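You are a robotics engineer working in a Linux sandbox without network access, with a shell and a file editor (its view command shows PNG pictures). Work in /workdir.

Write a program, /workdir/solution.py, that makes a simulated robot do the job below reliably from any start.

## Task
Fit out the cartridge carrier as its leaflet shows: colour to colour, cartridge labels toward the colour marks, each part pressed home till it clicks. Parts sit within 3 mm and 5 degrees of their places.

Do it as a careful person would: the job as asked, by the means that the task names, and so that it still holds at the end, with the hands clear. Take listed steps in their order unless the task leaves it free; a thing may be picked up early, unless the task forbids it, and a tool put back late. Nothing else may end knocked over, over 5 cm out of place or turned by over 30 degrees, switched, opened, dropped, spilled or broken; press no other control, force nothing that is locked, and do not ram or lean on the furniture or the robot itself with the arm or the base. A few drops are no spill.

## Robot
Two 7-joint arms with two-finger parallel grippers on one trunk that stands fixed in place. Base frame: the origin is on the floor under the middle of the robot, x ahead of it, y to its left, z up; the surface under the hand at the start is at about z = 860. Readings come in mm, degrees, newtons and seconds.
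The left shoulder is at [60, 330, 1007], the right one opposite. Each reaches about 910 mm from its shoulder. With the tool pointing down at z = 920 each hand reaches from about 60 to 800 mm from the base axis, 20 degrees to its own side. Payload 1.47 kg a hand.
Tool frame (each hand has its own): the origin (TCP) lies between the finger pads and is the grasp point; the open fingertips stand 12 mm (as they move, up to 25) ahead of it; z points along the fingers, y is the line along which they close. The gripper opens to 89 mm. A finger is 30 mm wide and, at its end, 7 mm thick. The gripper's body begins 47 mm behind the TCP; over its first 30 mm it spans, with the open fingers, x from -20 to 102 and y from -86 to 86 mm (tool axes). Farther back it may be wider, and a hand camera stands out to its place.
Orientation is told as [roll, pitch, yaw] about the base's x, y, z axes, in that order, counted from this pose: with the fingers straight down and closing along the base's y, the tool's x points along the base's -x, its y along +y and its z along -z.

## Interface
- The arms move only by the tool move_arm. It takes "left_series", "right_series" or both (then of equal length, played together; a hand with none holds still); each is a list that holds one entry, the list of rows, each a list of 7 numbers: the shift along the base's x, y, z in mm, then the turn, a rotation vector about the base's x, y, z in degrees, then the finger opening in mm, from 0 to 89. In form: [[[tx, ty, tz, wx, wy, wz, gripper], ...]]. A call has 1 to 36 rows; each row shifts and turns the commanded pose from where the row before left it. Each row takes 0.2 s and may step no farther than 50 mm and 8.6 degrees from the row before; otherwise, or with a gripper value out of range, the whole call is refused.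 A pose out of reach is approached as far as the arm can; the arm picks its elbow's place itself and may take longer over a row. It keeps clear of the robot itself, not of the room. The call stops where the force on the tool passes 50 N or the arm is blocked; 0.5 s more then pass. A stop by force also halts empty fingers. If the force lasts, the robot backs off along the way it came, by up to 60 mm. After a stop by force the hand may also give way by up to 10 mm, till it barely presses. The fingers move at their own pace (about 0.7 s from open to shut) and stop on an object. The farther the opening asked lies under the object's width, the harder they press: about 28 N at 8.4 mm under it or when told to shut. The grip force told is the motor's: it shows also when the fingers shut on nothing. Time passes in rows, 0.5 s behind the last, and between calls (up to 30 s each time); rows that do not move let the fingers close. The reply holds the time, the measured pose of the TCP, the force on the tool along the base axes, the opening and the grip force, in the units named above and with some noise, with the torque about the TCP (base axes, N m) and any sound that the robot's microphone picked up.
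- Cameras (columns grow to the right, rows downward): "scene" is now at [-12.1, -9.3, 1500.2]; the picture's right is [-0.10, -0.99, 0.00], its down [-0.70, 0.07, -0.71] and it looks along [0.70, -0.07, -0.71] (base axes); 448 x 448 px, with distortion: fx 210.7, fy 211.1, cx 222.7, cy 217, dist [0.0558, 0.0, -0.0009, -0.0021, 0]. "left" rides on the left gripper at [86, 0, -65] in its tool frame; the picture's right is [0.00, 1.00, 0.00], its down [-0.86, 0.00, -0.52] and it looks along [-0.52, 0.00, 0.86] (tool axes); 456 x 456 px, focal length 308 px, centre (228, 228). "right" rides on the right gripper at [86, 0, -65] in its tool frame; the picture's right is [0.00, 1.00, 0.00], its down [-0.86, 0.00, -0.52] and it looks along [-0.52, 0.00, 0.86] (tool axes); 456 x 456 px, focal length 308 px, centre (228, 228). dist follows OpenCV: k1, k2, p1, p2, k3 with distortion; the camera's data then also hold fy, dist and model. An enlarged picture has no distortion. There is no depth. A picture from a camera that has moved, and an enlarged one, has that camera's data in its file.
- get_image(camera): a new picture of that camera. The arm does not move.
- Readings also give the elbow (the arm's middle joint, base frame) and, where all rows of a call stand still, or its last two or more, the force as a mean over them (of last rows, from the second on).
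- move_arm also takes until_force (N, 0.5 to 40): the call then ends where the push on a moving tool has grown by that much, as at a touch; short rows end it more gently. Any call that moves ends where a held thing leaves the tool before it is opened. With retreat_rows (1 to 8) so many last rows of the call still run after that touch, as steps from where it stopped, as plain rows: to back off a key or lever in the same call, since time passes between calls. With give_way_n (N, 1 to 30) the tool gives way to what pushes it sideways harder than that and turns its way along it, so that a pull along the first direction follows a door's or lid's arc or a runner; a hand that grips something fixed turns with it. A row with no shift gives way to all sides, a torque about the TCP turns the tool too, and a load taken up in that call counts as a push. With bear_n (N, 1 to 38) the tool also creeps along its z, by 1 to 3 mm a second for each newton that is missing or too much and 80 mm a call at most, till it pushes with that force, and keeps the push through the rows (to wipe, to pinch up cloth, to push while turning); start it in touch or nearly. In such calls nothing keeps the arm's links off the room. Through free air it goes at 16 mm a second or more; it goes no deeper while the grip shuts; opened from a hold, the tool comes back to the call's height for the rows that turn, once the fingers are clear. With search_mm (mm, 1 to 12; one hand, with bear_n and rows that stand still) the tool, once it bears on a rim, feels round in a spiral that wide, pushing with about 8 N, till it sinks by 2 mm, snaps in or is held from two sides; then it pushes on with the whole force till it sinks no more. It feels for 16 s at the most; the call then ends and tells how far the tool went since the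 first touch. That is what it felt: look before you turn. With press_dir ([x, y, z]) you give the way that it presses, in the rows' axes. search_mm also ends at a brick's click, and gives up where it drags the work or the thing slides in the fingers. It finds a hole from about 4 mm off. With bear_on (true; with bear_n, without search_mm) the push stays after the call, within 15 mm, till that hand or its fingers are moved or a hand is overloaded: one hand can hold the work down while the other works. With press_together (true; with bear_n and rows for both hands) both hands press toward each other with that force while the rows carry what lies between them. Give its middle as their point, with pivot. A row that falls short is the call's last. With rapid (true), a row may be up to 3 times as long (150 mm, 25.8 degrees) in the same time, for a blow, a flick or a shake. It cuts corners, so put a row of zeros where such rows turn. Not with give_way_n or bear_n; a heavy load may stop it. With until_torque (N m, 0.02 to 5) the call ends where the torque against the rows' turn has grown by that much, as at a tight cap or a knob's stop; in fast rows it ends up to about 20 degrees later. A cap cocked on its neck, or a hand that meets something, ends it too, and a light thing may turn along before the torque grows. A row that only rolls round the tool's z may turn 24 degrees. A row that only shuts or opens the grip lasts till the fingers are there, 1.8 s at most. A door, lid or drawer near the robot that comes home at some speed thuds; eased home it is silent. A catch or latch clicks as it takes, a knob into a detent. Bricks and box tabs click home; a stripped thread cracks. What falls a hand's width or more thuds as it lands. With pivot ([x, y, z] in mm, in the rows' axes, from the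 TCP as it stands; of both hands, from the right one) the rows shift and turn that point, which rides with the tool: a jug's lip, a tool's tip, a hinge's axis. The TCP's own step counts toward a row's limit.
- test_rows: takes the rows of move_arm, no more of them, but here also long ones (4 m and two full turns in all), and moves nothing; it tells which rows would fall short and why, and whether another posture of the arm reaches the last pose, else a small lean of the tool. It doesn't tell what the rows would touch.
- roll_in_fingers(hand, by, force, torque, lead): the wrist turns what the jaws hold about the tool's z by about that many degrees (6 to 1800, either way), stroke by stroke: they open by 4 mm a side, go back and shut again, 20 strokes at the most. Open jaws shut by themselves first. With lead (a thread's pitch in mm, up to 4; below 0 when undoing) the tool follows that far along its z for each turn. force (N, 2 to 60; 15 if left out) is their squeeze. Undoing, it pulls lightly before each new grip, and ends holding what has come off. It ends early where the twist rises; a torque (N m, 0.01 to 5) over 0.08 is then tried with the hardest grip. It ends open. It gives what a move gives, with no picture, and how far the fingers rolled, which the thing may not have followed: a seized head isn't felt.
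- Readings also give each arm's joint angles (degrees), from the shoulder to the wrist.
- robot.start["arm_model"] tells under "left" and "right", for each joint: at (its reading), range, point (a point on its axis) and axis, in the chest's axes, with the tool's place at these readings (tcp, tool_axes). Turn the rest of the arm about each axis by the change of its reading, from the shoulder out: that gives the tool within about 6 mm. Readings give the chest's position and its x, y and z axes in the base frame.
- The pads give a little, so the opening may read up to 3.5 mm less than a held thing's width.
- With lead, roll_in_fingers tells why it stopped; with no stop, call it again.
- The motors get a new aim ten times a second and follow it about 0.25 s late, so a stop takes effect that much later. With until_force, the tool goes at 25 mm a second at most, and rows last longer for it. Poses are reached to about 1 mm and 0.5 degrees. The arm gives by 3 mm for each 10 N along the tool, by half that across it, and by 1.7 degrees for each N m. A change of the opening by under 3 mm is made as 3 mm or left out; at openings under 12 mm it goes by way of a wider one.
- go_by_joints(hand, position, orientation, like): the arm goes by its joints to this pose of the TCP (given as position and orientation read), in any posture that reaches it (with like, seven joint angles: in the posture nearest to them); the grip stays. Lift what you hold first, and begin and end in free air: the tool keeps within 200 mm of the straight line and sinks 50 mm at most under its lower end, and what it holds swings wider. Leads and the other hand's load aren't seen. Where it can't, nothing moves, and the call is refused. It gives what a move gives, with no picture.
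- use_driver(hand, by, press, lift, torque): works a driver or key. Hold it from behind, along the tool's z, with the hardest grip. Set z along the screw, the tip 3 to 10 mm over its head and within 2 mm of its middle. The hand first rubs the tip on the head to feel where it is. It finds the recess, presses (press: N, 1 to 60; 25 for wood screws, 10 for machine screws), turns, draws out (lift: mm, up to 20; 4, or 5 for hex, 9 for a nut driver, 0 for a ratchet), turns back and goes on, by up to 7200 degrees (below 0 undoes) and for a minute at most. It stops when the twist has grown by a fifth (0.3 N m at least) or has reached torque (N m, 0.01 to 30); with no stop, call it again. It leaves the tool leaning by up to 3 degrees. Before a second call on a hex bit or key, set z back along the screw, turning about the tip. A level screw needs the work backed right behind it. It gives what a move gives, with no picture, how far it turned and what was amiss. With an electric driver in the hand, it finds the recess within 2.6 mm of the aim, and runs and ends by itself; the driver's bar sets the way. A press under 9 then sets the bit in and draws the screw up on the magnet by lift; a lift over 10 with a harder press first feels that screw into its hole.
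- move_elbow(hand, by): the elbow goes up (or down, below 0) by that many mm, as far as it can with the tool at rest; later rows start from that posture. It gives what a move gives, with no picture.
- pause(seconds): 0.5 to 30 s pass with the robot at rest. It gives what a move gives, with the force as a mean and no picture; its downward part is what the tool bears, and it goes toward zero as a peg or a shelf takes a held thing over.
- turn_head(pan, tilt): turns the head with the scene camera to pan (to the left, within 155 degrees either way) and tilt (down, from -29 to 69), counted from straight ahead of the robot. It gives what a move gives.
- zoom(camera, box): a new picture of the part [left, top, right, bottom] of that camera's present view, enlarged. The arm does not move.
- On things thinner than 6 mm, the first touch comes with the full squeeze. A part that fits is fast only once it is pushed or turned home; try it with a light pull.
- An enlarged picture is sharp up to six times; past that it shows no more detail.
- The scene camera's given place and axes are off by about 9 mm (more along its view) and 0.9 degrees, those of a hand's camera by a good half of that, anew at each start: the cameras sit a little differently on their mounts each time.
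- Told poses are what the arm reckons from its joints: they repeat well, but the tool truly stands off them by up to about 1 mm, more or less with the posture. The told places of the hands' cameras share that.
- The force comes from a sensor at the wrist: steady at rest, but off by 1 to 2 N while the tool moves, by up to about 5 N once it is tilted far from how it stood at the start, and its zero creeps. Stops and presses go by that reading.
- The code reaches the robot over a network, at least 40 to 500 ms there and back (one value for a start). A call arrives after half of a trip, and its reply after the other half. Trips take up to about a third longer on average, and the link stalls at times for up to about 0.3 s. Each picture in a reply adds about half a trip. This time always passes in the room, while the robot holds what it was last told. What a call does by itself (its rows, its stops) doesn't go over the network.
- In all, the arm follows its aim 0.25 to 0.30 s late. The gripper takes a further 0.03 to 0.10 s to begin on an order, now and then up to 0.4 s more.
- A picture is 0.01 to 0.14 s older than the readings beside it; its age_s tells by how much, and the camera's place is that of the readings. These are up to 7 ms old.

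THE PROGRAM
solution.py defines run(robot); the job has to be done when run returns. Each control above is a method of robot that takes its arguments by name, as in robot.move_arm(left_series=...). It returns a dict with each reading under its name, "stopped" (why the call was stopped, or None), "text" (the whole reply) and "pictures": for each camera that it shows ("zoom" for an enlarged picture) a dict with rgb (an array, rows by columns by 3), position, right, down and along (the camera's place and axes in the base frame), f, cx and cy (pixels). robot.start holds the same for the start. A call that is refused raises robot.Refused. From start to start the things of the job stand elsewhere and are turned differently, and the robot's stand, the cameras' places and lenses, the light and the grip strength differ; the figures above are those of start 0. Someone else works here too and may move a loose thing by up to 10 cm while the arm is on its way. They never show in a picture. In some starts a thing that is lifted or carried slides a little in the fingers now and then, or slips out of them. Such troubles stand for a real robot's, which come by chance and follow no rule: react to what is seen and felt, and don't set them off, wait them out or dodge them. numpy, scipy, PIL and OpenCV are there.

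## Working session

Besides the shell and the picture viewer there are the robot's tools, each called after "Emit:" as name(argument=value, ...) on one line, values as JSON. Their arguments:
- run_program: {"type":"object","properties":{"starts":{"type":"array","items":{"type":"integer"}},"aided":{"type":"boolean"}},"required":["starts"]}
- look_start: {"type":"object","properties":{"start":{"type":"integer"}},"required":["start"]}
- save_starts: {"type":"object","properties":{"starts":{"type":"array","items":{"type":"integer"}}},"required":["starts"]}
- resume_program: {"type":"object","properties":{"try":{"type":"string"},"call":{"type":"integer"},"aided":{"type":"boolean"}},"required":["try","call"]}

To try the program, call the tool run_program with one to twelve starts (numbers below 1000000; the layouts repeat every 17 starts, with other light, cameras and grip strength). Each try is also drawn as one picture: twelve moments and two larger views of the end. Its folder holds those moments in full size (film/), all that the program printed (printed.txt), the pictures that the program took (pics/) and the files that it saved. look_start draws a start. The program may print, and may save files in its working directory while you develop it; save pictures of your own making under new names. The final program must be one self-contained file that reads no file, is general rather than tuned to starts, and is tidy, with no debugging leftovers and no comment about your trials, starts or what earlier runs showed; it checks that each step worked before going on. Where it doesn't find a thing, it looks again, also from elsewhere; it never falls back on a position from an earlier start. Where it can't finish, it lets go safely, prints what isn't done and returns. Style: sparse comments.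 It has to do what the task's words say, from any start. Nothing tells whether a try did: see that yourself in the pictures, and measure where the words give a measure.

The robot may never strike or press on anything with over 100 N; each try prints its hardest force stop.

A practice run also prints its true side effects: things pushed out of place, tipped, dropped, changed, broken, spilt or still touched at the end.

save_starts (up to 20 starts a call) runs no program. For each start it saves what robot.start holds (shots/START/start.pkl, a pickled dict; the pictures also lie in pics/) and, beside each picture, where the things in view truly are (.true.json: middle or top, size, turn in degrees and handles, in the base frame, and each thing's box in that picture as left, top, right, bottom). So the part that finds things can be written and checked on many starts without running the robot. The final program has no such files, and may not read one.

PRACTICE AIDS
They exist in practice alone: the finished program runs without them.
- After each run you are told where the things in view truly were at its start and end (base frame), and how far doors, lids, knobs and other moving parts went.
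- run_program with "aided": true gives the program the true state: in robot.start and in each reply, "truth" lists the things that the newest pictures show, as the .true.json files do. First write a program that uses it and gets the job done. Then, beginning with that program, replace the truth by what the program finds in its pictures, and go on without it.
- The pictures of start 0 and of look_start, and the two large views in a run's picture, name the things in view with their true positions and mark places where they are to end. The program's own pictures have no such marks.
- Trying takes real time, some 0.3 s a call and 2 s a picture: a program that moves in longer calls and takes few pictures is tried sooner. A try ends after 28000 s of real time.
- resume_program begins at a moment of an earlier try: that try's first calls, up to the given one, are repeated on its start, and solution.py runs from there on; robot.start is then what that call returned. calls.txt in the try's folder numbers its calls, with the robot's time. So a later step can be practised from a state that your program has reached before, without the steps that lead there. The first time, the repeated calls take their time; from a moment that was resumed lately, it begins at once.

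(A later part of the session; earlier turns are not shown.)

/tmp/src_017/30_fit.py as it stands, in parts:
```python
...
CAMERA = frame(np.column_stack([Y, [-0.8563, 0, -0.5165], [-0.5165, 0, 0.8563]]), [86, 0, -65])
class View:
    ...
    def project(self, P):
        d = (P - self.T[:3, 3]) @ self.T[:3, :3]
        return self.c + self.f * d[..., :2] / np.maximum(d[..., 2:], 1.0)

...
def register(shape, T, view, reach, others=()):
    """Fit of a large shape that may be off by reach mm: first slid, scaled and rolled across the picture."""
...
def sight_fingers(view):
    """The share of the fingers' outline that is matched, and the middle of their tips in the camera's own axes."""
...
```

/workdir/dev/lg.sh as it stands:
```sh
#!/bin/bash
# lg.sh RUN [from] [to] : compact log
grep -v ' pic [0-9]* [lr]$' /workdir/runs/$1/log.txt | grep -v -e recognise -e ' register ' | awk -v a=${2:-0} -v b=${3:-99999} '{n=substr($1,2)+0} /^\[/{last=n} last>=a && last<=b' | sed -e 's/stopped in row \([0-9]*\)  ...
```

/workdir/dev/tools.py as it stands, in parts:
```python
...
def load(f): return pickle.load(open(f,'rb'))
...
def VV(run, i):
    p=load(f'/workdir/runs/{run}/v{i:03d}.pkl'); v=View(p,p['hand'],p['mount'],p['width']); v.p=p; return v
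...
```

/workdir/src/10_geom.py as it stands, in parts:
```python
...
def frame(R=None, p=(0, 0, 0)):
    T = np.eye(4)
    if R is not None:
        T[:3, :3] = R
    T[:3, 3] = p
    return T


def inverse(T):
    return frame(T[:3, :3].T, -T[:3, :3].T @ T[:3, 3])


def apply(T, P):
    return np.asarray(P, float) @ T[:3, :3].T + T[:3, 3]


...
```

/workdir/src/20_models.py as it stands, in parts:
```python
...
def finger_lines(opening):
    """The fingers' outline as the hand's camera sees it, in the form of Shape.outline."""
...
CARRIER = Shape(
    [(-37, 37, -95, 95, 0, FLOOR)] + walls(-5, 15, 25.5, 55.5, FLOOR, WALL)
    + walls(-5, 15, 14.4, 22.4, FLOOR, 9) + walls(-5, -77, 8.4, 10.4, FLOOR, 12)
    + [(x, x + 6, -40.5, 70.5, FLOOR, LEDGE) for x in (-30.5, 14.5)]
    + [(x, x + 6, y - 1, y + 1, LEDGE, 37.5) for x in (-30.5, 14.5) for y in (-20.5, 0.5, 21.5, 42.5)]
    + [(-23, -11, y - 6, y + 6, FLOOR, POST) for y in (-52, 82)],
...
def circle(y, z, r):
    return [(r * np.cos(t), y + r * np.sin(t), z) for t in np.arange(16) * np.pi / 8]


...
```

```bash
cd /workdir; W=170 dev/lg.sh 020_start30 120 160 | head -50; echo; W=170 dev/lg.sh 020_start27 880 915 | head -40
```

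```text
[127 406] insert <fit amber head right w44 o58 at [ 463.6 -291.3 898.8] lean 0 yaw 180>
[128 411] move r {} [565.1 -49.4 947.9] F [ 0.1 0.3 -0.2] w 44.2 g 27.4 | 
[129 411] held pic 38 0.67 [0.9 0. 0.9] [-0.2 1. 0.1] true-est [ 1.7 0.3 -0.8] tilt 0/1
[130 411] fit carrier 0.42 [0.41, 0.3, 0.91, -0.05, -0.07, -0.01]
[131 414] move r {} [564.2 -50.7 947.9] F [ 0. 0.5 -0.2] w 44.2 g 27.2 | 
[132 416] move r uf6 [564.5 -49.8 915.9] F [-0.6 0.2 -0.6] w 44.2 g 27.8 | 
[133 417] weigh -0.8
[134 419] move r uf3 [564.6 -50.7 905.6] F [0. 0.3 0.2] w 44.2 g 27.9 | TOUCH
[135 423] move r {'bear_n': 23, 'press_dir': [0, 0, -1], 'give_way_n': 2} [564.6 -50.4 903.9] F [-0.3 0. 22.5] w 44.2 g 28.4 | heard: snap
[136 424] move r uf1 [564.4 -50.6 904. ] F [-0.6 -0.3 1.2] w 44.2 g 27.7 | TOUCH
[136 424] PRESS amber head True off goal [-0.2 -0.4 -0.5 0.1 -1. -0.1]
[137 426] move r {} [565.5 -50.7 904.1] F [-0.1 -0.2 -0.5] w 48.0 g 0.1 | 
[138 427] move r {} [565.2 -50.8 949.6] F [-0.2 0.2 -0.7] w 48.0 g 0.0 | 
[138 427] locate orange sensor
[143 438] inspect orange sensor True pic 41 [ 644.4 -122.5 874.3] [0.6, 0.8, 0.0] true-est [ 1.6 0.5 -0.3] tilt 90/90
[143 438] choose_place -> (T[ 465.6 -255.5 898.4] z[-0.04, -0.2, -0.98], [ 0.8 0.8 0.2 0.9 0. 1.3 -0.8], [ 464.7 -260.6 866.3])
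[143 438] pick <shift orange sensor left w24 o38 at [ 640.5 -119.1 898.4] lean 12 yaw 140>
[152 476] put_down <shift orange sensor left w24 o38 at [ 640.5 -119.1 898.4] lean 12 yaw 140> T[ 465.6 -255.5 898.4] z[-0.04, -0.2, -0.98] [ 0.8 0.8 0.2 0.9 0. 1.3 -0.8]
[153 478] move l {} [ 653.4 -135.6 928.5] F [0.1 0.2 0.1] w 24.0 g 27.8 | left hand out of reach, approached as far as the arm can: row 4 (row 4: the arm is stretched; sh
[154 480] move l {} [ 653. -134.6 937.9] F [-0.2 0.2 0.1] w 24.0 g 27.8 | left hand out of reach, approached as far as the arm can: row 1 (row 1: the arm is stretched; sh
[154 480] REFUSED go_by_joints it found no way there; nothing moved
[154 480] recover
[154 480] choose_place -> (T[ 465.4 -256. 898.9] z[-0.03, -0.21, -0.98], [ 0.8 0.8 0.2 0.9 0. 1.3 -0.8], [ 464.7 -260.6 866.3])
[154 480] put_down <shift orange sensor left w24 o38 at [ 640.5 -119.1 898.4] lean 12 yaw 140> T[ 465.4 -256. 898.9] z[-0.03, -0.21, -0.98] [ 0.8 0.8 0.2 0.9 0. 1.3 -0.8]
[155 484] move l {} [ 652.8 -134.5 937.9] F [-0.3 0.2 0.1] w 24.0 g 27.9 | left hand out of reach, approached as far as the arm can: row 3 (row 3: the arm is stretched; s
[156 485] move l {} [ 651.2 -134.1 943.6] F [-0.6 0. 0. ] w 24.0 g 27.9 | left hand out of reach, approached as far as the arm can: row 1 (row 1: the arm is stretched; sh
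[156 485] REFUSED go_by_joints it found no way there; nothing moved
[156 485] recover
[156 485] choose_place -> (T[ 465.4 -256. 898.9] z[-0.03, -0.21, -0.98], [ 0.8 0.8 0.2 0.9 0. 1.3 -0.8], [ 464.7 -260.6 866.3])
[156 485] put_down <shift orange sensor left w24 o38 at [ 640.5 -119.1 898.4] lean 12 yaw 140> T[ 465.4 -256. 898.9] z[-0.03, -0.21, -0.98] [ 0.8 0.8 0.2 0.9 0. 1.3 -0.8]
[157 489] move l {} [ 651.1 -135. 943.8] F [-0.1 -0.2 0.1] w 24.0 g 27.7 | left hand out of reach, approached as far as the arm can: row 3 (row 3: the arm is stretched; s
[158 490] move l {} [ 649.9 -133.8 948.7] F [-0.3 0.5 0.2] w 24.0 g 28.0 | left hand out of reach, approached as far as the arm can: row 1 (row 1: the arm is stretched; s
[158 490] REFUSED go_by_joints it found no way there; nothing moved
[158 490] recover
[158 490] choose_place -> (T[ 465.4 -256. 898.9] z[-0.03, -0.21, -0.98], [ 0.8 0.8 0.2 0.9 0. 1.3 -0.8], [ 464.7 -260.6 866.3])
[158 490] put_down <shift orange sensor left w24 o38 at [ 640.5 -119.1 898.4] lean 12 yaw 140> T[ 465.4 -256. 898.9] z[-0.03, -0.21, -0.98] [ 0.8 0.8 0.2 0.9 0. 1.3 -0.8]
[159 494] move l {} [ 649.3 -135.3 949. ] F [-0.1 0. 0. ] w 24.0 g 27.8 | left hand out of reach, approached as far as the arm can: row 3 (row 3: the arm is stretched; sh
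[160 495] move l {} [ 647.4 -133.7 956.2] F [0.2 0.2 0.1] w 24.0 g 28.0 | left hand out of reach, approached as far as the arm can: row 1 (row 1: the arm is stretched; sh
[160 495] REFUSED go_by_joints it found no way there; nothing moved
[160 495] recover
[160 495] choose_place -> (T[ 465.4 -256. 898.9] z[-0.03, -0.21, -0.98], [ 0.8 0.8 0.2 0.9 0. 1.3 -0.8], [ 464.7 -260.6 866.3])
[160 495] put_down <shift orange sensor left w24 o38 at [ 640.5 -119.1 898.4] lean 12 yaw 140> T[ 465.4 -256. 898.9] z[-0.03, -0.21, -0.98] [ 0.8 0.8 0.2 0.9 0. 1.3 -0.8]

[883 2330] locate pink connector
[888 2344] inspect pink connector True pic 194 [689. -85.4 866.1] [-0.5, 0.9, -0.1] true-est [ 1. 0.4 -0.1] tilt 94/93
[888 2344] blocker pink connector -> None
[888 2344] shove pink connector
[888 2344] choose_shove pink connector -> (right, T[674.7 -77.2 894.5] z[0.0, 0.0, -1.0], [ 0.4 0.8 0. 0.9 -0. 1.4 -0.6], [ 17.3 -10. 0. ])
[891 2371] move r uf4 [674.6 -78.9 894.9] F [-1. 1. 1.2] w 0.0 g 22.5 | TOUCH
[894 2377] locate pink connector
[899 2392] inspect pink connector True pic 196 [692.5 -87.1 866.1] [-0.5, 0.9, -0.1] true-est [ 0.5 0.1 -0.1] tilt 94/93
[899 2392] choose_place -> (T[562.5 116.6 891.3] z[0.0, 0.0, -1.0], [ 0.7 0.8 0.1 0.9 -0.1 1.5 -0.3], [569.8 129.1 865.6])
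[899 2392] pick <shift pink connector right w13 o19 at [699.7 -99.7 885.3] lean 0 yaw -60>
[907 2416] put_down <shift pink connector right w13 o19 at [699.7 -99.7 885.3] lean 0 yaw -60> T[562.5 116.6 891.3] z[0.0, 0.0, -1.0] [ 0.7 0.8 0.1 0.9 -0.1 1.5 -0.3] [56
[908 2419] move r {} [663.3 31.8 920.8] F [-1.1 1. 0.4] w 12.9 g 26.6 | right hand out of reach, approached as far as the arm can: row 8 (row 8: the arm is stretched; sho
[909 2420] move r {} [661.9 30.9 929.8] F [-0.8 0.7 0.5] w 12.9 g 26.9 | right hand out of reach, approached as far as the arm can: row 1 (row 1: the arm is stretched; sh
[909 2420] REFUSED go_by_joints it found no way there; nothing moved
[909 2420] GIVEN UP pink connector it found no way there; nothing moved
[909 2420] recover
[909 2420] choose_place -> (T[569.7 114.7 890.8] z[0.0, 0.0, -1.0], [ 0.7 0.8 0.1 0.8 -0.1 1.5 -0.8], [569.8 129.1 865.6])
[909 2420] put_down <shift pink connector right w13 o19 at [699.7 -99.7 885.3] lean 0 yaw -60> T[569.7 114.7 890.8] z[0.0, 0.0, -1.0] [ 0.7 0.8 0.1 0.8 -0.1 1.5 -0.8] [56
[910 2424] move r {} [660.2 33.5 929.8] F [-1.1 0.6 0.5] w 12.9 g 26.8 | right hand out of reach, approached as far as the arm can: row 3 (row 3: the arm is stretched; sh
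[911 2425] move r {} [658.4 33.4 940.2] F [-1. 0.6 0.6] w 12.9 g 27.1 | right hand out of reach, approached as far as the arm can: row 1 (row 1: the arm is stretched; sho
[911 2425] REFUSED go_by_joints it found no way there; nothing moved
[911 2425] recover
[911 2425] choose_place -> (T[569.7 114.7 890.8] z[0.0, 0.0, -1.0], [ 0.7 0.8 0.1 0.8 -0.1 1.5 -0.8], [569.8 129.1 865.6])
[911 2425] put_down <shift pink connector right w13 o19 at [699.7 -99.7 885.3] lean 0 yaw -60> T[569.7 114.7 890.8] z[0.0, 0.0, -1.0] [ 0.7 0.8 0.1 0.8 -0.1 1.5 -0.8] [56
[912 2429] move r {} [657.6 35.1 940.5] F [-0.9 0.5 0.5] w 12.9 g 26.8 | right hand out of reach, approached as far as the arm can: row 3 (row 3: the arm is stretched; sh
[913 2430] move r {} [655.5 34.3 949.1] F [-1. 0.5 0.3] w 12.9 g 27.3 | right hand out of reach, approached as far as the arm can: row 1 (row 1: the arm is stretched; sho
[913 2430] REFUSED go_by_joints it found no way there; nothing moved
[913 2430] recover
[913 2430] choose_place -> (T[569.7 114.7 890.8] z[0.0, 0.0, -1.0], [ 0.7 0.8 0.1 0.8 -0.1 1.5 -0.8], [569.8 129.1 865.6])
[913 2430] put_down <shift pink connector right w13 o19 at [699.7 -99.7 885.3] lean 0 yaw -60> T[569.7 114.7 890.8] z[0.0, 0.0, -1.0] [ 0.7 0.8 0.1 0.8 -0.1 1.5 -0.8] [56
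[914 2434] move r {} [655.1 34.8 949.8] F [-1.1 0.6 1. ] w 12.9 g 27.1 | right hand out of reach, approached as far as the arm can: row 3 (row 3: the arm is stretched; sh
[915 2434] move r {} [652.4 34. 956.1] F [-1.6 0.3 0.6] w 12.9 g 27.0 | right hand out of reach, approached as far as the arm can: row 1 (row 1: the arm is stretched; sho
[915 2434] REFUSED go_by_joints it found no way there; nothing moved
[915 2434] recover
[915 2434] choose_place -> (T[569.7 114.7 890.8] z[0.0, 0.0, -1.0], [ 0.7 0.8 0.1 0.8 -0.1 1.5 -0.8], [569.8 129.1 865.6])
[915 2434] put_down <shift pink connector right w13 o19 at [699.7 -99.7 885.3] lean 0 yaw -60> T[569.7 114.7 890.8] z[0.0, 0.0, -1.0] [ 0.7 0.8 0.1 0.8 -0.1 1.5 -0.8] [56
```

```bash
cd /workdir; grep -E "shove|inspect pink connector|TOUCH" runs/020_start28/log.txt | awk '{n=substr($1,2)+0} n>=1800 && n<=1880' | sed -e 's/stopped in row.*/TOUCH/' -e 's/  */ /g' | cut -c1-190 | head -24; echo;  grep -E "choose_shove|inspect pink connector|stopped" runs/020_start27/log.txt | awk '{n=substr($1,2)+0} n>=805 && n<=900' | sed -e 's/stopped in row.*/TOUCH/' -e 's/  */ /g' | cut -c1-190 | head -32
```

```text
[1803 4438] shove blue connector
[1803 4438] choose_shove blue connector -> (right, T[677.4 -73.6 889.3] z[0.0, 0.0, -1.0], [ 0.4 0.8 0. 0.9 -0. 1.4 -0.6], [-17.3 10. 0. ])
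[1813 4480] inspect pink connector True pic 357 [ 406.6 -308.6 861. ] [-0.5, -0.9, -0.1] true-est [-0.6 0.6 5. ] tilt 94/93
[1813 4480] shove pink connector
[1813 4480] choose_shove pink connector -> (right, T[ 435.1 -308.6 889.3] z[0.0, 0.0, -1.0], [ 0.2 -0.3 -0.1 2.4 -0. 1.1 0.1], [-20. 0. 0.])
[1823 4513] inspect pink connector True pic 359 [ 406.6 -308.6 861. ] [-0.5, -0.9, -0.1] true-est [-0.6 0.6 5. ] tilt 94/93
[1823 4513] shove pink connector
[1823 4513] choose_shove pink connector -> (right, T[ 435.1 -308.6 889.3] z[0.0, 0.0, -1.0], [ 0.2 -0.3 -0.1 2.4 -0. 1.1 0.1], [-20. 0. 0.])
[1833 4546] inspect pink connector True pic 361 [ 406.6 -308.6 861. ] [-0.5, -0.9, -0.1] true-est [-0.6 0.6 5. ] tilt 94/93
[1833 4546] shove pink connector
[1833 4546] choose_shove pink connector -> (right, T[ 435.1 -308.6 889.3] z[0.0, 0.0, -1.0], [ 0.2 -0.3 -0.1 2.4 -0. 1.1 0.1], [-20. 0. 0.])
[1843 4577] inspect pink connector True pic 363 [ 406.6 -308.7 861. ] [-0.5, -0.9, -0.1] true-est [-0.6 0.7 5. ] tilt 94/93
[1843 4577] shove pink connector
[1843 4577] choose_shove pink connector -> (right, T[ 435.1 -308.7 889.3] z[0.0, 0.0, -1.0], [ 0.2 -0.3 -0.1 2.4 -0. 1.1 0.1], [-20. 0. 0.])
[1853 4607] inspect pink connector True pic 365 [ 406.5 -308.9 861. ] [-0.5, -0.9, -0.1] true-est [-0.5 0.9 5. ] tilt 94/93
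[1853 4607] shove pink connector
[1853 4607] choose_shove pink connector -> (right, T[ 435. -308.9 889.3] z[0.0, 0.0, -1.0], [ 0.2 -0.3 -0.1 2.4 -0. 1.1 0.1], [-20. 0. 0.])
[1863 4638] inspect pink connector True pic 367 [ 406.6 -308.5 861. ] [-0.5, -0.9, -0.1] true-est [-0.6 0.5 5. ] tilt 94/93
[1863 4638] shove pink connector
[1863 4638] choose_shove pink connector -> (right, T[ 435.1 -308.5 889.3] z[0.0, 0.0, -1.0], [ 0.2 -0.3 -0.1 2.4 -0. 1.1 0.1], [-20. 0. 0.])
[1873 4668] inspect pink connector True pic 369 [ 406.5 -308.5 861. ] [-0.5, -0.9, -0.1] true-est [-0.5 0.5 5. ] tilt 94/93
[1873 4668] shove pink connector
[1873 4668] choose_shove pink connector -> (right, T[ 435. -308.5 889.3] z[0.0, 0.0, -1.0], [ 0.2 -0.3 -0.1 2.4 -0. 1.1 0.1], [-20. 0. 0.])

[806 2011] move r {'until_force': 3} [579.4 -55.9 964.9] F [-1. 1.1 0.9] w 12.9 g 27.2 | TOUCH
[808 2014] move r {'until_force': 1} [579.2 -55.6 961.9] F [-1.1 2.2 0.9] w 12.9 g 28.3 | TOUCH
[810 2019] move r {'until_force': 1} [579.1 -55.2 956.6] F [-2.6 1.1 1.4] w 12.9 g 27.9 | TOUCH
[817 2032] inspect pink connector True pic 180 [679.9 -83.4 866.1] [-0.5, 0.8, -0.1] true-est [ 1.1 0.4 -0.1] tilt 94/93
[817 2032] choose_shove pink connector -> (right, T[661.9 -83.4 894.5] z[0.0, 0.0, -1.0], [ 0.4 0.7 0.1 1.1 -0. 1.4 -1.2], [20. 0. 0.])
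[821 2055] move r {'until_force': 5} [661.4 -83.5 893.9] F [-1.4 0.7 1.2] w 0.0 g 23.1 | TOUCH
[827 2069] inspect pink connector True pic 182 [679.9 -83.3 866.1] [-0.5, 0.8, -0.1] true-est [ 1.1 0.3 -0.1] tilt 94/93
[827 2069] choose_shove pink connector -> (right, T[661.9 -83.3 894.5] z[0.0, 0.0, -1.0], [ 0.4 0.7 0.1 1.1 -0. 1.4 -1.2], [20. 0. 0.])
[831 2099] move r {'until_force': 5} [661.7 -82.7 894.2] F [-2.2 0.5 0.9] w 0.0 g 22.8 | TOUCH
[837 2112] inspect pink connector True pic 184 [680.1 -83.4 866.1] [-0.5, 0.8, -0.1] true-est [ 0.9 0.4 -0.1] tilt 94/93
[837 2112] choose_shove pink connector -> (right, T[662.1 -83.4 894.5] z[0.0, 0.0, -1.0], [ 0.4 0.7 0.1 1.1 -0. 1.4 -1.2], [20. 0. 0.])
[841 2145] move r {'until_force': 5} [661.9 -82.4 894.5] F [-1.7 1.3 0.4] w 0.0 g 22.6 | TOUCH
[847 2159] inspect pink connector True pic 186 [680. -83.5 866.1] [-0.5, 0.8, -0.1] true-est [ 1. 0.5 -0.1] tilt 94/93
[847 2159] choose_shove pink connector -> (right, T[662. -83.5 894.5] z[0.0, 0.0, -1.0], [ 0.4 0.7 0.1 1.1 -0. 1.4 -1.2], [20. 0. 0.])
[851 2192] move r {'until_force': 5} [662.3 -84.2 894.6] F [-1.2 0.3 0.8] w 0.0 g 22.6 | TOUCH
[857 2206] inspect pink connector True pic 188 [679.9 -83.2 866.1] [-0.5, 0.8, -0.1] true-est [ 1.1 0.2 -0.1] tilt 94/93
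[857 2206] choose_shove pink connector -> (right, T[661.9 -83.2 894.5] z[0.0, 0.0, -1.0], [ 0.4 0.7 0.1 1.1 -0. 1.4 -1.2], [20. 0. 0.])
[861 2238] move r {'until_force': 5} [662. -83.3 894.4] F [-1. 0.6 1.3] w 0.0 g 22.6 | TOUCH
[867 2251] inspect pink connector True pic 190 [680. -83.4 866.1] [-0.5, 0.8, -0.1] true-est [ 1. 0.4 -0.1] tilt 94/93
[867 2251] choose_shove pink connector -> (right, T[662. -83.4 894.5] z[0.0, 0.0, -1.0], [ 0.4 0.7 0.1 1.1 -0. 1.4 -1.2], [20. 0. 0.])
[870 2278] move r {'until_force': 4} [663.5 -84.6 895. ] F [-1. 0.6 1.5] w 0.0 g 19.8 | TOUCH
[878 2297] inspect pink connector True pic 192 [683.5 -83.1 866.1] [-0.5, 0.8, -0.1] true-est [ 0.5 0.1 -0.1] tilt 94/93
[878 2297] choose_shove pink connector -> (right, T[669.2 -74.8 894.5] z[0.0, 0.0, -1.0], [ 0.4 0.7 0. 1. -0. 1.4 -0.6], [ 17.3 -10. 0. ])
[888 2344] inspect pink connector True pic 194 [689. -85.4 866.1] [-0.5, 0.9, -0.1] true-est [ 1. 0.4 -0.1] tilt 94/93
[888 2344] choose_shove pink connector -> (right, T[674.7 -77.2 894.5] z[0.0, 0.0, -1.0], [ 0.4 0.8 0. 0.9 -0. 1.4 -0.6], [ 17.3 -10. 0. ])
[891 2371] move r {'until_force': 4} [674.6 -78.9 894.9] F [-1. 1. 1.2] w 0.0 g 22.5 | TOUCH
[899 2392] inspect pink connector True pic 196 [692.5 -87.1 866.1] [-0.5, 0.9, -0.1] true-est [ 0.5 0.1 -0.1] tilt 94/93
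```

```bash
cd /workdir; for r in 29 31 32; do echo == $r; grep -E -A7 "\] +choose_shove" runs/020_start$r/log.txt | grep -E "choose_shove|inspect|stopped" | sed -e 's/stopped in row.*/TOUCH/' -e 's/  */ /g' -e 's/, \[[^]]*\], \[/ way [/' | cut -c1-150 | head -22; done
```

```text
== 29
[602 1577] choose_shove black connector -> (right, T[ 667.5 -188.4 894.8] z[0.0, 0.0, -1.0] way [20. 0. 0.])
[606 1600] move r {'until_force': 5} [ 671.2 -188.5 896.2] F [ 0.6 -0.3 0.7] w 0.0 g 22.8 | TOUCH
[612 1614] inspect black connector True pic 137 [ 684.1 -188.5 866.4] [-0.7, 0.7, -0.1] true-est [-0.1 0.5 -0.4] tilt 94/93
[612 1614] choose_shove black connector -> (right, T[ 667.6 -188.5 894.8] z[0.0, 0.0, -1.0] way [20. 0. 0.])
[616 1638] move r {'until_force': 5} [ 671.4 -189.1 896.3] F [ 0.8 -0.3 0. ] w 0.0 g 22.8 | TOUCH
[622 1652] inspect black connector True pic 139 [ 684.3 -188.3 866.5] [-0.8, 0.6, -0.1] true-est [-0.3 0.3 -0.5] tilt 94/93
[622 1652] choose_shove black connector -> (right, T[ 667.8 -188.3 894.8] z[0.0, 0.0, -1.0] way [20. 0. 0.])
[626 1678] move r {'until_force': 5} [ 668.9 -189.2 896.1] F [ 0.5 -0.7 2.1] w 0.0 g 20.7 | TOUCH
[632 1691] inspect black connector True pic 141 [ 684.1 -188.5 866.4] [-0.7, 0.7, -0.1] true-est [-0.1 0.5 -0.4] tilt 94/93
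[632 1691] choose_shove black connector -> (right, T[ 667.6 -188.5 894.8] z[0.0, 0.0, -1.0] way [20. 0. 0.])
[636 1718] move r {'until_force': 5} [ 669.9 -188.9 896.2] F [ 1. -0.7 2.2] w 0.0 g 22.8 | TOUCH
[642 1732] inspect black connector True pic 143 [ 684.1 -188.2 866.5] [-0.8, 0.7, -0.1] true-est [-0.1 0.2 -0.5] tilt 94/93
[642 1732] choose_shove black connector -> (right, T[ 667.6 -188.2 894.8] z[0.0, 0.0, -1.0] way [20. 0. 0.])
[645 1759] move r {'until_force': 4} [ 667.1 -188.1 896.1] F [ 1.6 -0.4 0.3] w 0.0 g 23.0 | TOUCH
[653 1780] inspect black connector True pic 145 [ 688.4 -188.4 866.5] [-0.7, 0.7, -0.1] true-est [-0.4 0.4 -0.5] tilt 94/93
== 31
[825 2209] choose_shove pink connector -> (right, T[ 486.3 -178.7 895.4] z[0.0, 0.0, -1.0] way [-20. 0. 0.])
[829 2233] move r {'until_force': 5} [ 469.4 -178.5 897.2] F [1. 0.7 2. ] w 0.0 g 22.6 | TOUCH
[835 2246] inspect pink connector True pic 188 [ 451.7 -177.3 867.1] [-0.5, -0.8, -0.1] true-est [ 0.3 -0.7 -1.1] tilt 94/93
[835 2246] choose_shove pink connector -> (right, T[ 478.9 -161.5 895.4] z[0.0, 0.0, -1.0] way [-17.3 -10. 0. ])
[839 2270] move r {'until_force': 5} [ 462.8 -170.2 897.1] F [0.4 0.4 1.3] w 0.0 g 22.6 | TOUCH
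[845 2283] inspect pink connector True pic 190 [ 448.4 -177.5 867.1] [-0.5, -0.9, -0.1] true-est [ 0.6 -0.5 -1.1] tilt 94/93
== 32
[614 1599] choose_shove grey connector -> (left, T[436.5 34.8 894.8] z[0.0, 0.0, -1.0] way [-20. 0. 0.])
[618 1638] move l {'until_force': 4} [436.9 34.5 895.6] F [0.6 1.1 2.2] w 0.0 g 22.5 | TOUCH
[626 1653] inspect grey connector True pic 141 [406.2 36.2 866.5] [-0.0, -1.0, -0.1] true-est [-0.2 -1.2 -0.5] tilt 94/93
```

```bash
cd /workdir; grep -v ' pic [0-9]* [lr]$' runs/020_start28/log.txt | head -75 | sed -e 's/stopped in row.*/TOUCH/' -e 's/  */ /g' | cut -c1-170; python3 - <<'P'
import pickle,numpy as np
np.set_printoptions(suppress=True,precision=2)
for r in (27,28,29,30,31,32,33):
    p=pickle.load(open(f'/workdir/runs/020_start{r}/v025.pkl','rb')); print(r,p['carrier'][:3,3],p['carrier'][:3,2], p['state']['mounts']['right'][:3,3])
P
```

```text
[4 15] find_board -> T[538. -32. 866.] z[0.0, 0.0, 1.0]
[8 23] sight_fingers -> (0.67, [ -5.1 38.4 122.3])
[8 23] register -> (T[569.9 -64.1 859.2] z[0.0, 0.0, 1.0], 0.45)
[8 23] register -> (T[562.3 -33.6 862.5] z[-0.02, -0.02, 1.0], 0.26)
[8 23] register -> (T[569.8 -64.1 859.1] z[0.01, 0.0, 1.0], 0.47)
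[8 23] register -> (T[562.9 -33.1 864. ] z[-0.03, -0.03, 1.0], 0.27)
[11 35] register -> (T[572.1 -66.6 860. ] z[0.0, 0.0, 1.0], 0.48)
[14 46] register -> (T[575.2 -63.6 859.8] z[0.0, 0.0, 1.0], 0.52)
[17 58] by_joints left [ 330. 420. 1120.]
[22 67] sight_fingers -> (0.69, [ -0.8 39.1 112.5])
[22 67] register -> (T[569.4 -66.3 867.3] z[0.01, 0.0, 1.0], 0.59)
[25 74] register -> (T[571. -63.1 866.5] z[0.0, -0.01, 1.0], 0.56)
[28 86] register -> (T[574. -65. 867.6] z[-0.01, -0.0, 1.0], 0.59)
[28 86] set_up -> True
[28 86] locate amber head
[28 86] survey
[49 143] recognise -> (0.67, T[460.5 -41.6 859.9] z[-0.02, 0.03, 1.0])
[49 143] recognise -> (-1.00, None)
[49 143] recognise -> (0.32, T[ 83.5 -242.2 854.2] z[-0.03, -0.01, 1.0])
[49 143] recognise -> (0.67, T[460.7 -42. 860.4] z[-0.01, -0.0, 1.0])
[49 143] recognise -> (0.26, T[ 81.9 185.1 860.3] z[-0.07, 1.0, -0.02])
[49 143] recognise -> (0.74, T[459.4 -41.9 861. ] z[-0.03, 0.01, 1.0])
[49 143] search Finder white bar 0.74 [459 -41 867] 0.67 [460 -41 865] 0.67 [460 -41 866]
[49 143] recognise -> (-1.00, None)
[49 143] recognise -> (0.65, T[ 639.5 -216.6 858.4] z[0.01, -0.0, 1.0])
[49 143] recognise -> (-1.00, None)
[49 143] recognise -> (0.62, T[ 640. -215.3 858.9] z[-0.01, -0.05, 1.0])
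[49 143] search Finder amber head 0.65 [ 639 -216 866] 0.62 [ 639 -215 866]
[49 143] recognise -> (0.85, T[487.9 212. 868.9] z[-0.99, -0.12, 0.02])
[49 143] search Finder blue cartridge 0.85 [466 209 869]
[49 143] recognise -> (0.88, T[552.9 229.4 870. ] z[0.81, -0.58, -0.0])
[49 143] search Finder pink cartridge 0.88 [570 216 869]
[49 143] recognise -> (0.97, T[532. 135.6 868.8] z[-0.54, -0.84, 0.01])
[49 143] search Finder yellow cartridge 0.97 [520 117 869]
[49 143] recognise -> (0.97, T[ 451.3 -234. 868.7] z[-0.59, 0.81, -0.03])
[49 143] search Finder orange sensor 0.97 [ 444 -224 868]
[49 143] recognise -> (0.86, T[609.7 126.2 873. ] z[0.07, 1.0, 0.02])
[49 143] search Finder black cartridge 0.86 [611 148 873]
[49 143] recognise -> (0.89, T[474.7 -62.8 868.8] z[1.0, 0.04, 0.0])
[49 143] search Finder grey cartridge 0.89 [496 -61 868]
[49 143] recognise -> (0.84, T[ 475.4 -296. 867.1] z[-0.93, 0.36, -0.05])
[49 143] search Finder blue connector 0.84 [ 463 -291 866]
[49 143] recognise -> (0.84, T[ 412.5 -298. 860.5] z[-0.46, -0.89, -0.01])
[49 143] search Finder pink connector 0.84 [ 406 -309 860]
[49 143] recognise -> (0.50, T[ 411.3 -172.5 861.3] z[-0.19, 0.98, -0.06])
[49 143] recognise -> (0.47, T[ 410.9 -172.6 861.6] z[-0.21, 0.98, -0.07])
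[49 143] search Finder yellow connector 0.50 [ 408 -160 860] 0.47 [ 408 -160 860]
[49 143] recognise -> (0.04, T[ 517.1 -106.7 867.3] z[-0.99, 0.12, -0.05])
[49 143] recognise -> (0.69, T[ 594.5 -184.2 866. ] z[-0.66, -0.75, 0.0])
[49 143] recognise -> (-1.00, None)
[49 143] recognise -> (-1.00, None)
[49 143] recognise -> (-1.00, None)
[49 143] recognise -> (-1.00, None)
[49 143] recognise -> (-1.00, None)
[49 143] recognise -> (-1.00, None)
[49 143] search Finder black connector 0.69 [ 586 -193 866]
[49 143] recognise -> (0.60, T[ 517.2 -106.7 867.2] z[-0.99, 0.12, -0.05])
[49 143] recognise -> (-1.00, None)
[49 143] recognise -> (0.12, T[578.1 576.9 862. ] z[0.46, 0.89, -0.04])
[49 143] search Finder grey connector 0.60 [ 504 -105 866]
[49 143] recognise -> (0.65, T[ 639.5 -216.6 858.4] z[0.01, -0.0, 1.0])
[49 143] recognise -> (0.62, T[ 640. -215.3 858.9] z[-0.01, -0.05, 1.0])
[49 143] search Finder amber head 0.65 [ 639 -216 866] 0.62 [ 639 -215 866]
[52 183] recognise -> (1.18, T[ 639.3 -217.2 859.8] z[-0.0, -0.01, 1.0])
[54 189] recognise -> (0.98, T[ 639.6 -216.9 860.6] z[-0.01, 0.0, 1.0])
[54 189] inspect amber head True pic 20 [ 639.6 -216.9 868.5] [-0.0, 0.0, 1.0] true-est [-0.6 0.9 5.5] tilt 0/0
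[54 189] pick <fit amber head right w44 o58 at [ 639.6 -216.9 893. ] lean 0 yaw -101>
[62 207] insert <fit amber head right w44 o58 at [ 639.6 -216.9 893. ] lean 0 yaw -101>
[63 211] move r {} [656.6 -80. 923.2] F [-0.3 0.5 0.1] w 43.9 g 28.2 | 
[64 212] move r {} [656. -55.6 927.2] F [-0.5 0.4 0.4] w 68.8 g 0.1 | 
[64 212] INJECT amber head [84.1 9.2 41.9]
[64 212] TROUBLE in travel injected slip
[64 212] recover
[65 214] locate amber head
[72 233] recognise -> (-1.00, None)
27 [570.47 -65.85 865.61] [0. 0. 1.] [-1.73  3.14  5.36]
28 [571.75 -65.01 860.47] [0. 0. 1.] [ 0.69 -6.73  2.2 ]
29 [570.65 -64.83 865.98] [0. 0. 1.] [ 0.9   1.47 -2.  ]
30 [569.52 -65.48 866.29] [0. 0. 1.] [-4.88 -3.73  7.63]
31 [ 620.76 -114.5   866.58] [-0. -0.  1.] [1.56 1.59 3.05]
32 [571.38 -64.1  865.95] [0. 0. 1.] [ 2.89 -5.98  1.93]
33 [571.63 -64.74 865.9 ] [ 0. -0.  1.] [ 0.48  3.41 -1.09]
```

```bash
cd /workdir; cat src/30_fit.py
```

```text
# ---------------------------------------------------------------- pictures and edge fitting

CAMERA = frame(np.column_stack([Y, [-0.8563, 0, -0.5165], [-0.5165, 0, 0.8563]]), [86, 0, -65])


class View:
    def __init__(self, picture, hand, mount, opening):
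        axes = np.column_stack([picture['right'], picture['down'], picture['along']])
        self.told = frame(Rotation.from_matrix(axes).as_matrix(), picture['position'])
        self.T = self.told @ mount
        self.tool = self.told @ inverse(CAMERA)
        self.hand, self.opening = hand, opening
        self.f, self.c = picture['f'], np.array([picture['cx'], picture['cy']]) - 0.5
        self.rgb = np.asarray(picture['rgb'])
        self.img = cv2.GaussianBlur(self.rgb.astype(np.float32), (0, 0), 0.8)
        self.colours = None

    def project(self, P):
        d = (P - self.T[:3, 3]) @ self.T[:3, :3]
        return self.c + self.f * d[..., :2] / np.maximum(d[..., 2:], 1.0)

    def on_plane(self, uv, z):
        d = np.concatenate([(uv - self.c) / self.f, np.ones_like(uv[..., :1])], -1) @ self.T[:3, :3].T
        return self.T[:3, 3] + d * (z - self.T[2, 3]) / np.minimum(d[..., 2:], -1e-3)

    def softened(self, pixels):
        return cv2.GaussianBlur(np.log(self.img + 10), (0, 0), pixels)

    def scale(self, p):
        return self.f / max((p - self.T[:3, 3]) @ self.T[:3, 2], 1.0)

    def within(self, uv, edge=3):
        return ((uv > edge) & (uv < np.array(self.rgb.shape[1::-1]) - 1 - edge)).all(-1)

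    def clear(self, P, others=()):
        """Which points are in the picture and hidden neither by the fingers nor by the others."""
        ok = self.within(self.project(P))
        for shape, T, grow in [(fingers(self.opening), self.tool, 1.0)] + [(s, T, 0.3) for s, T in others]:
            back = inverse(T)
            ok[ok] = ~shape.hides(apply(back, self.T[:3, 3]), apply(back, P[ok]), grow)
        return ok

    def outline(self, shape, T, others=()):
        O = shape.outline(apply(inverse(T), self.T[:3, 3]))
        return O[self.clear(apply(T, O[:, :3]), others)]

    def normals(self, O, T):
        """Pixels of the outline points and the picture's normals there, outward at a silhouette."""
        uv = self.project(apply(T, O[:, :3]))
        t = unit(self.project(apply(T, O[:, :3] + 0.1 * O[:, 3:6])) - uv)
        n = np.c_[-t[:, 1], t[:, 0]]
        out = self.project(apply(T, O[:, :3] + 0.1 * O[:, 6:9])) - uv
        return uv, n * np.where((n * out).sum(1) < 0, -1, 1)[:, None]


def sample(img, uv):
    flat = uv.reshape(len(uv), -1, 2).astype(np.float32)
    out = cv2.remap(img, flat, None, cv2.INTER_LINEAR, borderMode=cv2.BORDER_REPLICATE)
    return out.reshape(uv.shape[:-1] + img.shape[2:])


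def contrast(view, img, O, T, slides, pixels):
    """For each slide of the outline, how much brighter each of its points is inside than outside, by colour."""
    n = pixels * view.normals(O, T)[1]
    uvs = (view.project(apply(T, O[:, :3]) + slides[i:i + 500, None]) for i in range(0, len(slides), 500))
    return np.concatenate([sample(img, uv - n) - sample(img, uv + n) for uv in uvs])


def find_edges(view, uv, n, reach, lit):
    """Offsets along n to the picture's edge near each pixel, and how far each is trusted."""
    s = np.arange(-int(reach) - 3, int(reach) + 4)
    line = uv[:, None] + s[:, None] * n[:, None]
    along = n[:, None, ::-1] * [1, -1]
    v = sum(sample(view.img, line + k * along) for k in (-1.5, 0, 1.5)) / 3
    g = v[:, 2:] - v[:, :-2]
    g = norm(g) / 2 * ((g.sum(2) < 0) | (lit[:, None] == 0))
    a, b, c = g[:, :-2], g[:, 1:-1], g[:, 2:]
    s = s[2:-2]
    merit = np.sqrt(b) * np.exp(-(s / (reach + 0.5)) ** 2) * ((b >= a) & (b >= c))
    i = np.arange(len(uv)), merit.argmax(1)
    fine = 0.5 * (a[i] - c[i]) / np.minimum(a[i] - 2 * b[i] + c[i], -1e-6)
    return s[i[1]] + np.clip(fine, -0.5, 0.5), np.clip((b[i] - 1.0) / 4, 0, 1) * (merit[i] > 0)


def edge_rows(view, O, T, reach):
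    """Linear equations for nudged(T, x) from the edges found within reach mm, in mm."""
    uv, n = view.normals(O, T)
    k = view.scale(T[:3, 3])
    off, w = find_edges(view, uv, n, max(reach * k, 1.5), O[:, 10])
    P = apply(T, O[:, :3])
    J = np.column_stack([((view.project(P + 0.1 * a) - uv) * n).sum(1) for a in np.eye(3)]) * 10 / k
    J = np.c_[J, np.radians(np.cross(P - T[:3, 3], J))]
    r = off / k
    return J, r, w / (1 + (r / max(0.4 * reach, 0.6 / k)) ** 2) ** 2


def fit(shape, T, views, sigma, others=(), reaches=(2, 2, 1.2, 0.8, 0.5, 0.5), prior=None, axes=np.eye(3)):
    """Pose that lays the shape's edges on the pictures', and the share of them that is matched.

    sigma: how far the pose may lie from the prior, along and about the given axes."""
    prior = T if prior is None else prior
    W = np.kron(np.eye(2), axes[:3, :3].T) / np.array(sigma, float)[:, None]
    matched = 0.0
    for i, reach in enumerate(reaches):
        if i % 2 == 0:
            seen = [(v, O) for v in views for O in [v.outline(shape, T, others)] if len(O) > 8]
        if not seen:
            return T, 0.0
        J, r, w = map(np.concatenate, zip(*[edge_rows(v, O, T, reach) for v, O in seen]))
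        matched = w.mean()
        w = w * 40 * len(seen) / len(w) / 0.1 ** 2
        H = J.T @ (J * w[:, None]) + W.T @ W
        T = nudged(T, np.linalg.solve(H, J.T @ (w * r) - W.T @ W @ gap(prior, T)))
    return T, matched


def register(shape, T, view, reach, others=()):
    """Fit of a large shape that may be off by reach mm: first slid, scaled and rolled across the picture."""
    O = view.outline(shape, T, others)
    if len(O) < 40:
        return T, 0.0
    O = O[::len(O) // 200 + 1]
    pitch = min(reach / 10, 2.2)
    pixels = max(pitch * view.scale(T[:3, 3]), 1)
    img, ray, tries = view.softened(0.5 * pixels).mean(2), unit(T[:3, 3] - view.T[:3, 3]), []
    slides = square(np.arange(-reach, reach + 0.1, pitch)).reshape(-1, 3) @ view.T[:3, :3].T
    for far in np.linspace(-1, 1, 3) * min(reach, 12):
        for roll in np.linspace(-1, 1, 3) * min(reach / 12, 2.5):
            U = nudged(T, np.r_[far * ray, roll * ray])
            step = contrast(view, img, O, U, slides, 0.8 * pixels)
            score = np.clip(np.where(O[:, 10] > 0, step, np.abs(step)), -0.15, 0.3).mean(1)
            tries.append((score.max(), shifted(U, slides[score.argmax()])))
    fits = [fit(shape, U, [view], [8, 8, 8, 1, 1, 1], others, (2.5, 2.5, 1.5, 1.5, 1, 0.7, 0.6, 0.6))
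            for _, U in sorted(tries, key=first, reverse=True)[:3]]
    return max(fits, key=lambda t: t[1])


def sight_held(shape, held, view):
    """A part's pose in the jaws, whose pads let it slide and turn, and the share of its edges that is matched."""
    tool, pivot = view.tool, (tip(view.opening) - 5) * Z
    k = view.scale(apply(tool, pivot))
    img, usual, tries = view.softened(0.35 * k), len(view.outline(shape, tool @ held)), []
    slides = square(np.arange(-10, 10.1, 0.8)).reshape(-1, 3) @ tool[:3, [0, 2, 1]].T
    for angle in range(-30, 31, 3):
        T = tool @ frame(turn(Y, angle), pivot - turn(Y, angle) @ pivot) @ held
        O = view.outline(shape, T)
        if len(O) > 0.7 * usual:
            edge = norm(contrast(view, img, O[::len(O) // 150 + 1], T, slides, 0.5 * k))
            score = np.minimum(edge / 0.3, 1).mean(1) - norm(slides) / 100 - abs(angle) / 300
            tries.append((score.max(), shifted(T, slides[score.argmax()])))
    fits = []
    for T in [tool @ held] + [T for _, T in sorted(tries, key=first, reverse=True)[:4]]:
        T, share = fit(shape, T, [view], [1, 0.3, 1, 0.3, 3, 0.3], (), (1.2, 1.2, 0.8, 0.8, 0.5, 0.4), axes=tool)
        share *= min(len(view.outline(shape, T)) / max(usual, 1), 1)
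        off = gap(held, inverse(tool) @ T)
        fits.append((share - norm(off[:3]) / 100 - norm(off[3:]) / 300, T))
    share, T = max(fits, key=first)
    # One picture tells distance poorly, so only a clear change of it counts.
    middle = shape.corners.mean(0)
    ray = unit(apply(T, middle) - view.T[:3, 3])
    farther = (apply(T, middle) - apply(tool @ held, middle)) @ ray
    return share, inverse(tool) @ shifted(T, -np.clip(farther, -1, 2.5) * ray)


def sight_fingers(view):
    """The share of the fingers' outline that is matched, and the middle of their tips in the camera's own axes."""
    O, img, tries, fits = finger_lines(view.opening), view.softened(2).mean(2), [], []
    aside = square(np.arange(-18, 18, 0.8)).reshape(-1, 3) @ view.T[:3, :3].T
    for far in range(-30, 31, 3):
        T = view.T @ frame(None, far * Z) @ inverse(CAMERA)
        score = np.clip(contrast(view, img, O, T, aside, 3), -0.3, 0.5).mean(1)
        tries.append((score.max(), shifted(T, aside[score.argmax()])))
    for _, T in sorted(tries, key=first, reverse=True)[:5]:
        for reach in (2, 1.5, 1.5, 1, 0.7, 0.5, 0.5):
            J, r, w = edge_rows(view, O, T, reach)
            J = J[:, :3]
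            T = shifted(T, np.linalg.solve(J.T @ (J * w[:, None]) + 0.02 * np.eye(3), J.T @ (w * r)))
        fits.append((w.mean(), apply(inverse(view.T) @ T, 12 * Z)))
    return max(fits, key=first)


def calibrate(sightings, carrier, tips):
    """The hand cameras' true mounts, the carrier's pose, and the hands of the sightings that agree with it.

    sightings: (view, the carrier as fitted in it); tips: for each hand, the fingertips as its camera sees them."""

    def mounts(x):
        return {'left': nudged(np.eye(4), x[6:12]), 'right': nudged(np.eye(4), x[12:])}

    def misfit(x):
        T, M = nudged(carrier, x), mounts(x)
        r = [gap(T, v.told @ M[v.hand] @ inverse(v.T) @ seen) / np.repeat([0.5, 0.2], 3) for v, seen in sightings]
        r += [(apply(CAMERA @ M[name], p) - 12 * Z) / [0.3, 0.3, 0.5] for name, p in tips.items()]
        return np.r_[np.concatenate(r), T[2, :2] / 0.001, x[6:] / np.tile(np.repeat([3.5, 0.4], 3), 2)]

    best = least_squares(misfit, np.zeros(18), loss='soft_l1')
    agreeing = [v.hand for i, (v, _) in enumerate(sightings) if norm(best.fun[6 * i:6 * i + 6]) < 12]
    return mounts(best.x), nudged(carrier, best.x), agreeing
```

```bash
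cd /workdir; cat dev/t.sh; cat > dev/cal28.py <<'P'
run=sys.argv[1]
vs=[VV(run,i) for i in range(1,9)]
ims=[]
for v in vs:
    if v.opening<50:
        v0=View(v.p,v.hand,np.eye(4),v.opening)
        share,p=sight_fingers(v0); print(v.hand,share,p, apply(inverse(CAMERA),12*Z), v.opening)
        O=finger_lines(v.opening); T=v0.T@frame(None,p-apply(inverse(CAMERA),12*Z))@inverse(CAMERA)
        im=cv2.resize(v.rgb[:,:,::-1],None,fx=1.5,fy=1.5)
        for u in v0.project(apply(T,O[:,:3]))*1.5: cv2.circle(im,(int(u[0]),int(u[1])),1,(0,0,255),-1)
        ims.append(im)
cv2.imwrite('/workdir/m.png',np.hstack(ims))
P
dev/t.sh dev/cal28.py 020_start28
```

```text
#!/bin/bash
# run a dev script with all sources
cd /workdir; cat src/*.py dev/tools.py "$1" > /tmp/t_$$.py; shift; OMP_NUM_THREADS=1 OPENBLAS_NUM_THREADS=1 python3 /tmp/t_$$.py "$@"; rm /tmp/t_$$.py
left 0.6747838867030578 [ -5.06  38.44 122.33] [  0.    33.87 110.35] 35.6
right 0.690580407416653 [ -0.78  39.06 112.51] [  0.    33.87 110.35] 35.6
```

View /workdir/m.png

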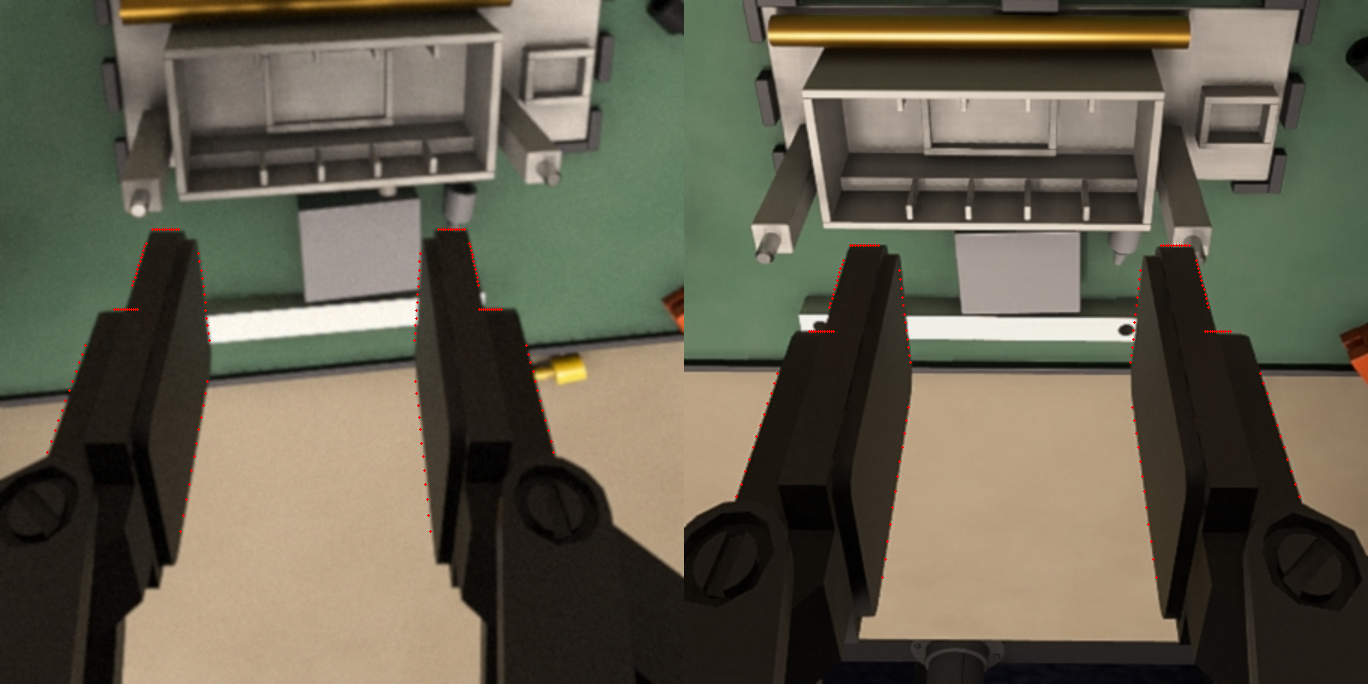

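```bash
cd /workdir; cat > dev/cal29.py <<'P'
import os
for run in sys.argv[1:]:
    vs=[VV(run,i) for i in range(1,13)]
    last=VV(run,20); C=last.p['carrier'].copy(); C[2,3]=866
    out={}
    for i,v in enumerate(vs):
        if v.p['call']>30: break
        v0=View(v.p,v.hand,np.eye(4),v.opening)
        if v.opening<50:
            share,p=sight_fingers(v0); out.setdefault(v.hand,[]).append('fing %.1f (%.2f)'%(110.35-p[2],share))
        else:
            T,s=register(CARRIER,C,v0,25)
            d=apply(inverse(v0.T),C[:3,3])[2]-apply(inverse(v0.T),T[:3,3])[2]
            out.setdefault(v.hand,[]).append('%.1f'%d)
    print(run,'z %.1f'%last.p['carrier'][2,3],out,[round(v.f,1) for v in vs[1:2]])
P
dev/t.sh dev/cal29.py 020_start{27,28,29,30,31,32,33} 017_start{1,2,3,5,7,8,9} 2>&1 | cut -c1-200
```

```text
020_start27 z 865.6 {'left': ['2.4', 'fing 2.9 (0.70)', '1.6', '1.7'], 'right': ['5.5', 'fing 5.9 (0.57)', '4.2', '5.1', '4.8']} [523.8]
020_start28 z 860.5 {'left': ['-18.5', 'fing -12.0 (0.67)', '-17.8', '-19.0'], 'right': ['-2.4', 'fing -2.2 (0.69)', '-2.7', '-1.9', '-2.7']} [523.8]
020_start29 z 866.0 {'left': ['-0.7', 'fing 0.4 (0.63)', '-0.3', '-0.1'], 'right': ['-1.4', 'fing -2.6 (0.77)', '-2.3', '-2.0', '-1.7', '-9.6']} [523.8]
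020_start30 z 866.3 {'left': ['2.5', 'fing 2.4 (0.74)', '1.8', '2.0'], 'right': ['8.6', 'fing 7.2 (0.80)', '7.6', '8.1', '8.5']} [523.8]
020_start31 z 866.6 {'left': ['-0.3', 'fing 0.5 (0.77)', '-1.2', '-0.2'], 'right': ['3.4', 'fing 3.3 (0.69)', '2.6', '4.1', '3.4', '5.7']} [523.8]
020_start32 z 865.9 {'left': ['-12.3', 'fing -11.8 (0.60)', '-11.8', '-11.8'], 'right': ['2.2', 'fing 1.9 (0.87)', '1.6', '2.1', '2.1', '1.0']} [523.8]
020_start33 z 865.9 {'left': ['-2.2', 'fing -1.3 (0.75)', '-2.7', '-2.5'], 'right': ['-1.3', 'fing -1.9 (0.84)', '-1.2', '-0.3', '-1.1']} [523.8]
017_start1 z 866.3 {'left': ['-3.3', 'fing -3.9 (0.50)', '-3.9', '-3.9'], 'right': ['-0.5', 'fing -0.6 (0.56)', '-1.3']} [523.8]
017_start2 z 867.2 {'left': ['0.0', 'fing 0.3 (0.54)', '-0.6', '0.4'], 'right': ['-4.2', 'fing -6.2 (0.52)', '-4.7', '-3.6', '-4.4', '-6.0']} [523.8]
017_start3 z 865.6 {'left': ['-0.0', 'fing 0.6 (0.71)', '0.1', '0.3'], 'right': ['-0.3', 'fing 0.6 (0.63)', '-1.1', '-0.4', '-0.8']} [523.8]
017_start5 z 865.7 {'left': ['-4.1', 'fing -3.8 (0.58)', '-4.6', '-3.3'], 'right': ['0.8', 'fing 0.4 (0.80)', '0.2', '0.2', '0.6']} [523.8]
017_start7 z 866.4 {'left': ['-5.2', 'fing -4.5 (0.72)', '-4.9', '-4.0'], 'right': ['2.3', 'fing 0.4 (0.82)', '1.2', '1.5', '1.7']} [523.8]
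017_start8 z 866.2 {'left': ['8.7', 'fing 8.6 (0.72)', '8.8', '8.9'], 'right': ['-2.8', 'fing -3.9 (0.45)', '-3.5', '-3.2', '-3.2']} [523.8]
017_start9 z 866.7 {'left': ['-7.3', 'fing -8.0 (0.57)', '-7.6', '-6.7'], 'right': ['3.4', 'fing 2.9 (0.81)', '2.5', '3.3', '3.3']} [523.8]
```

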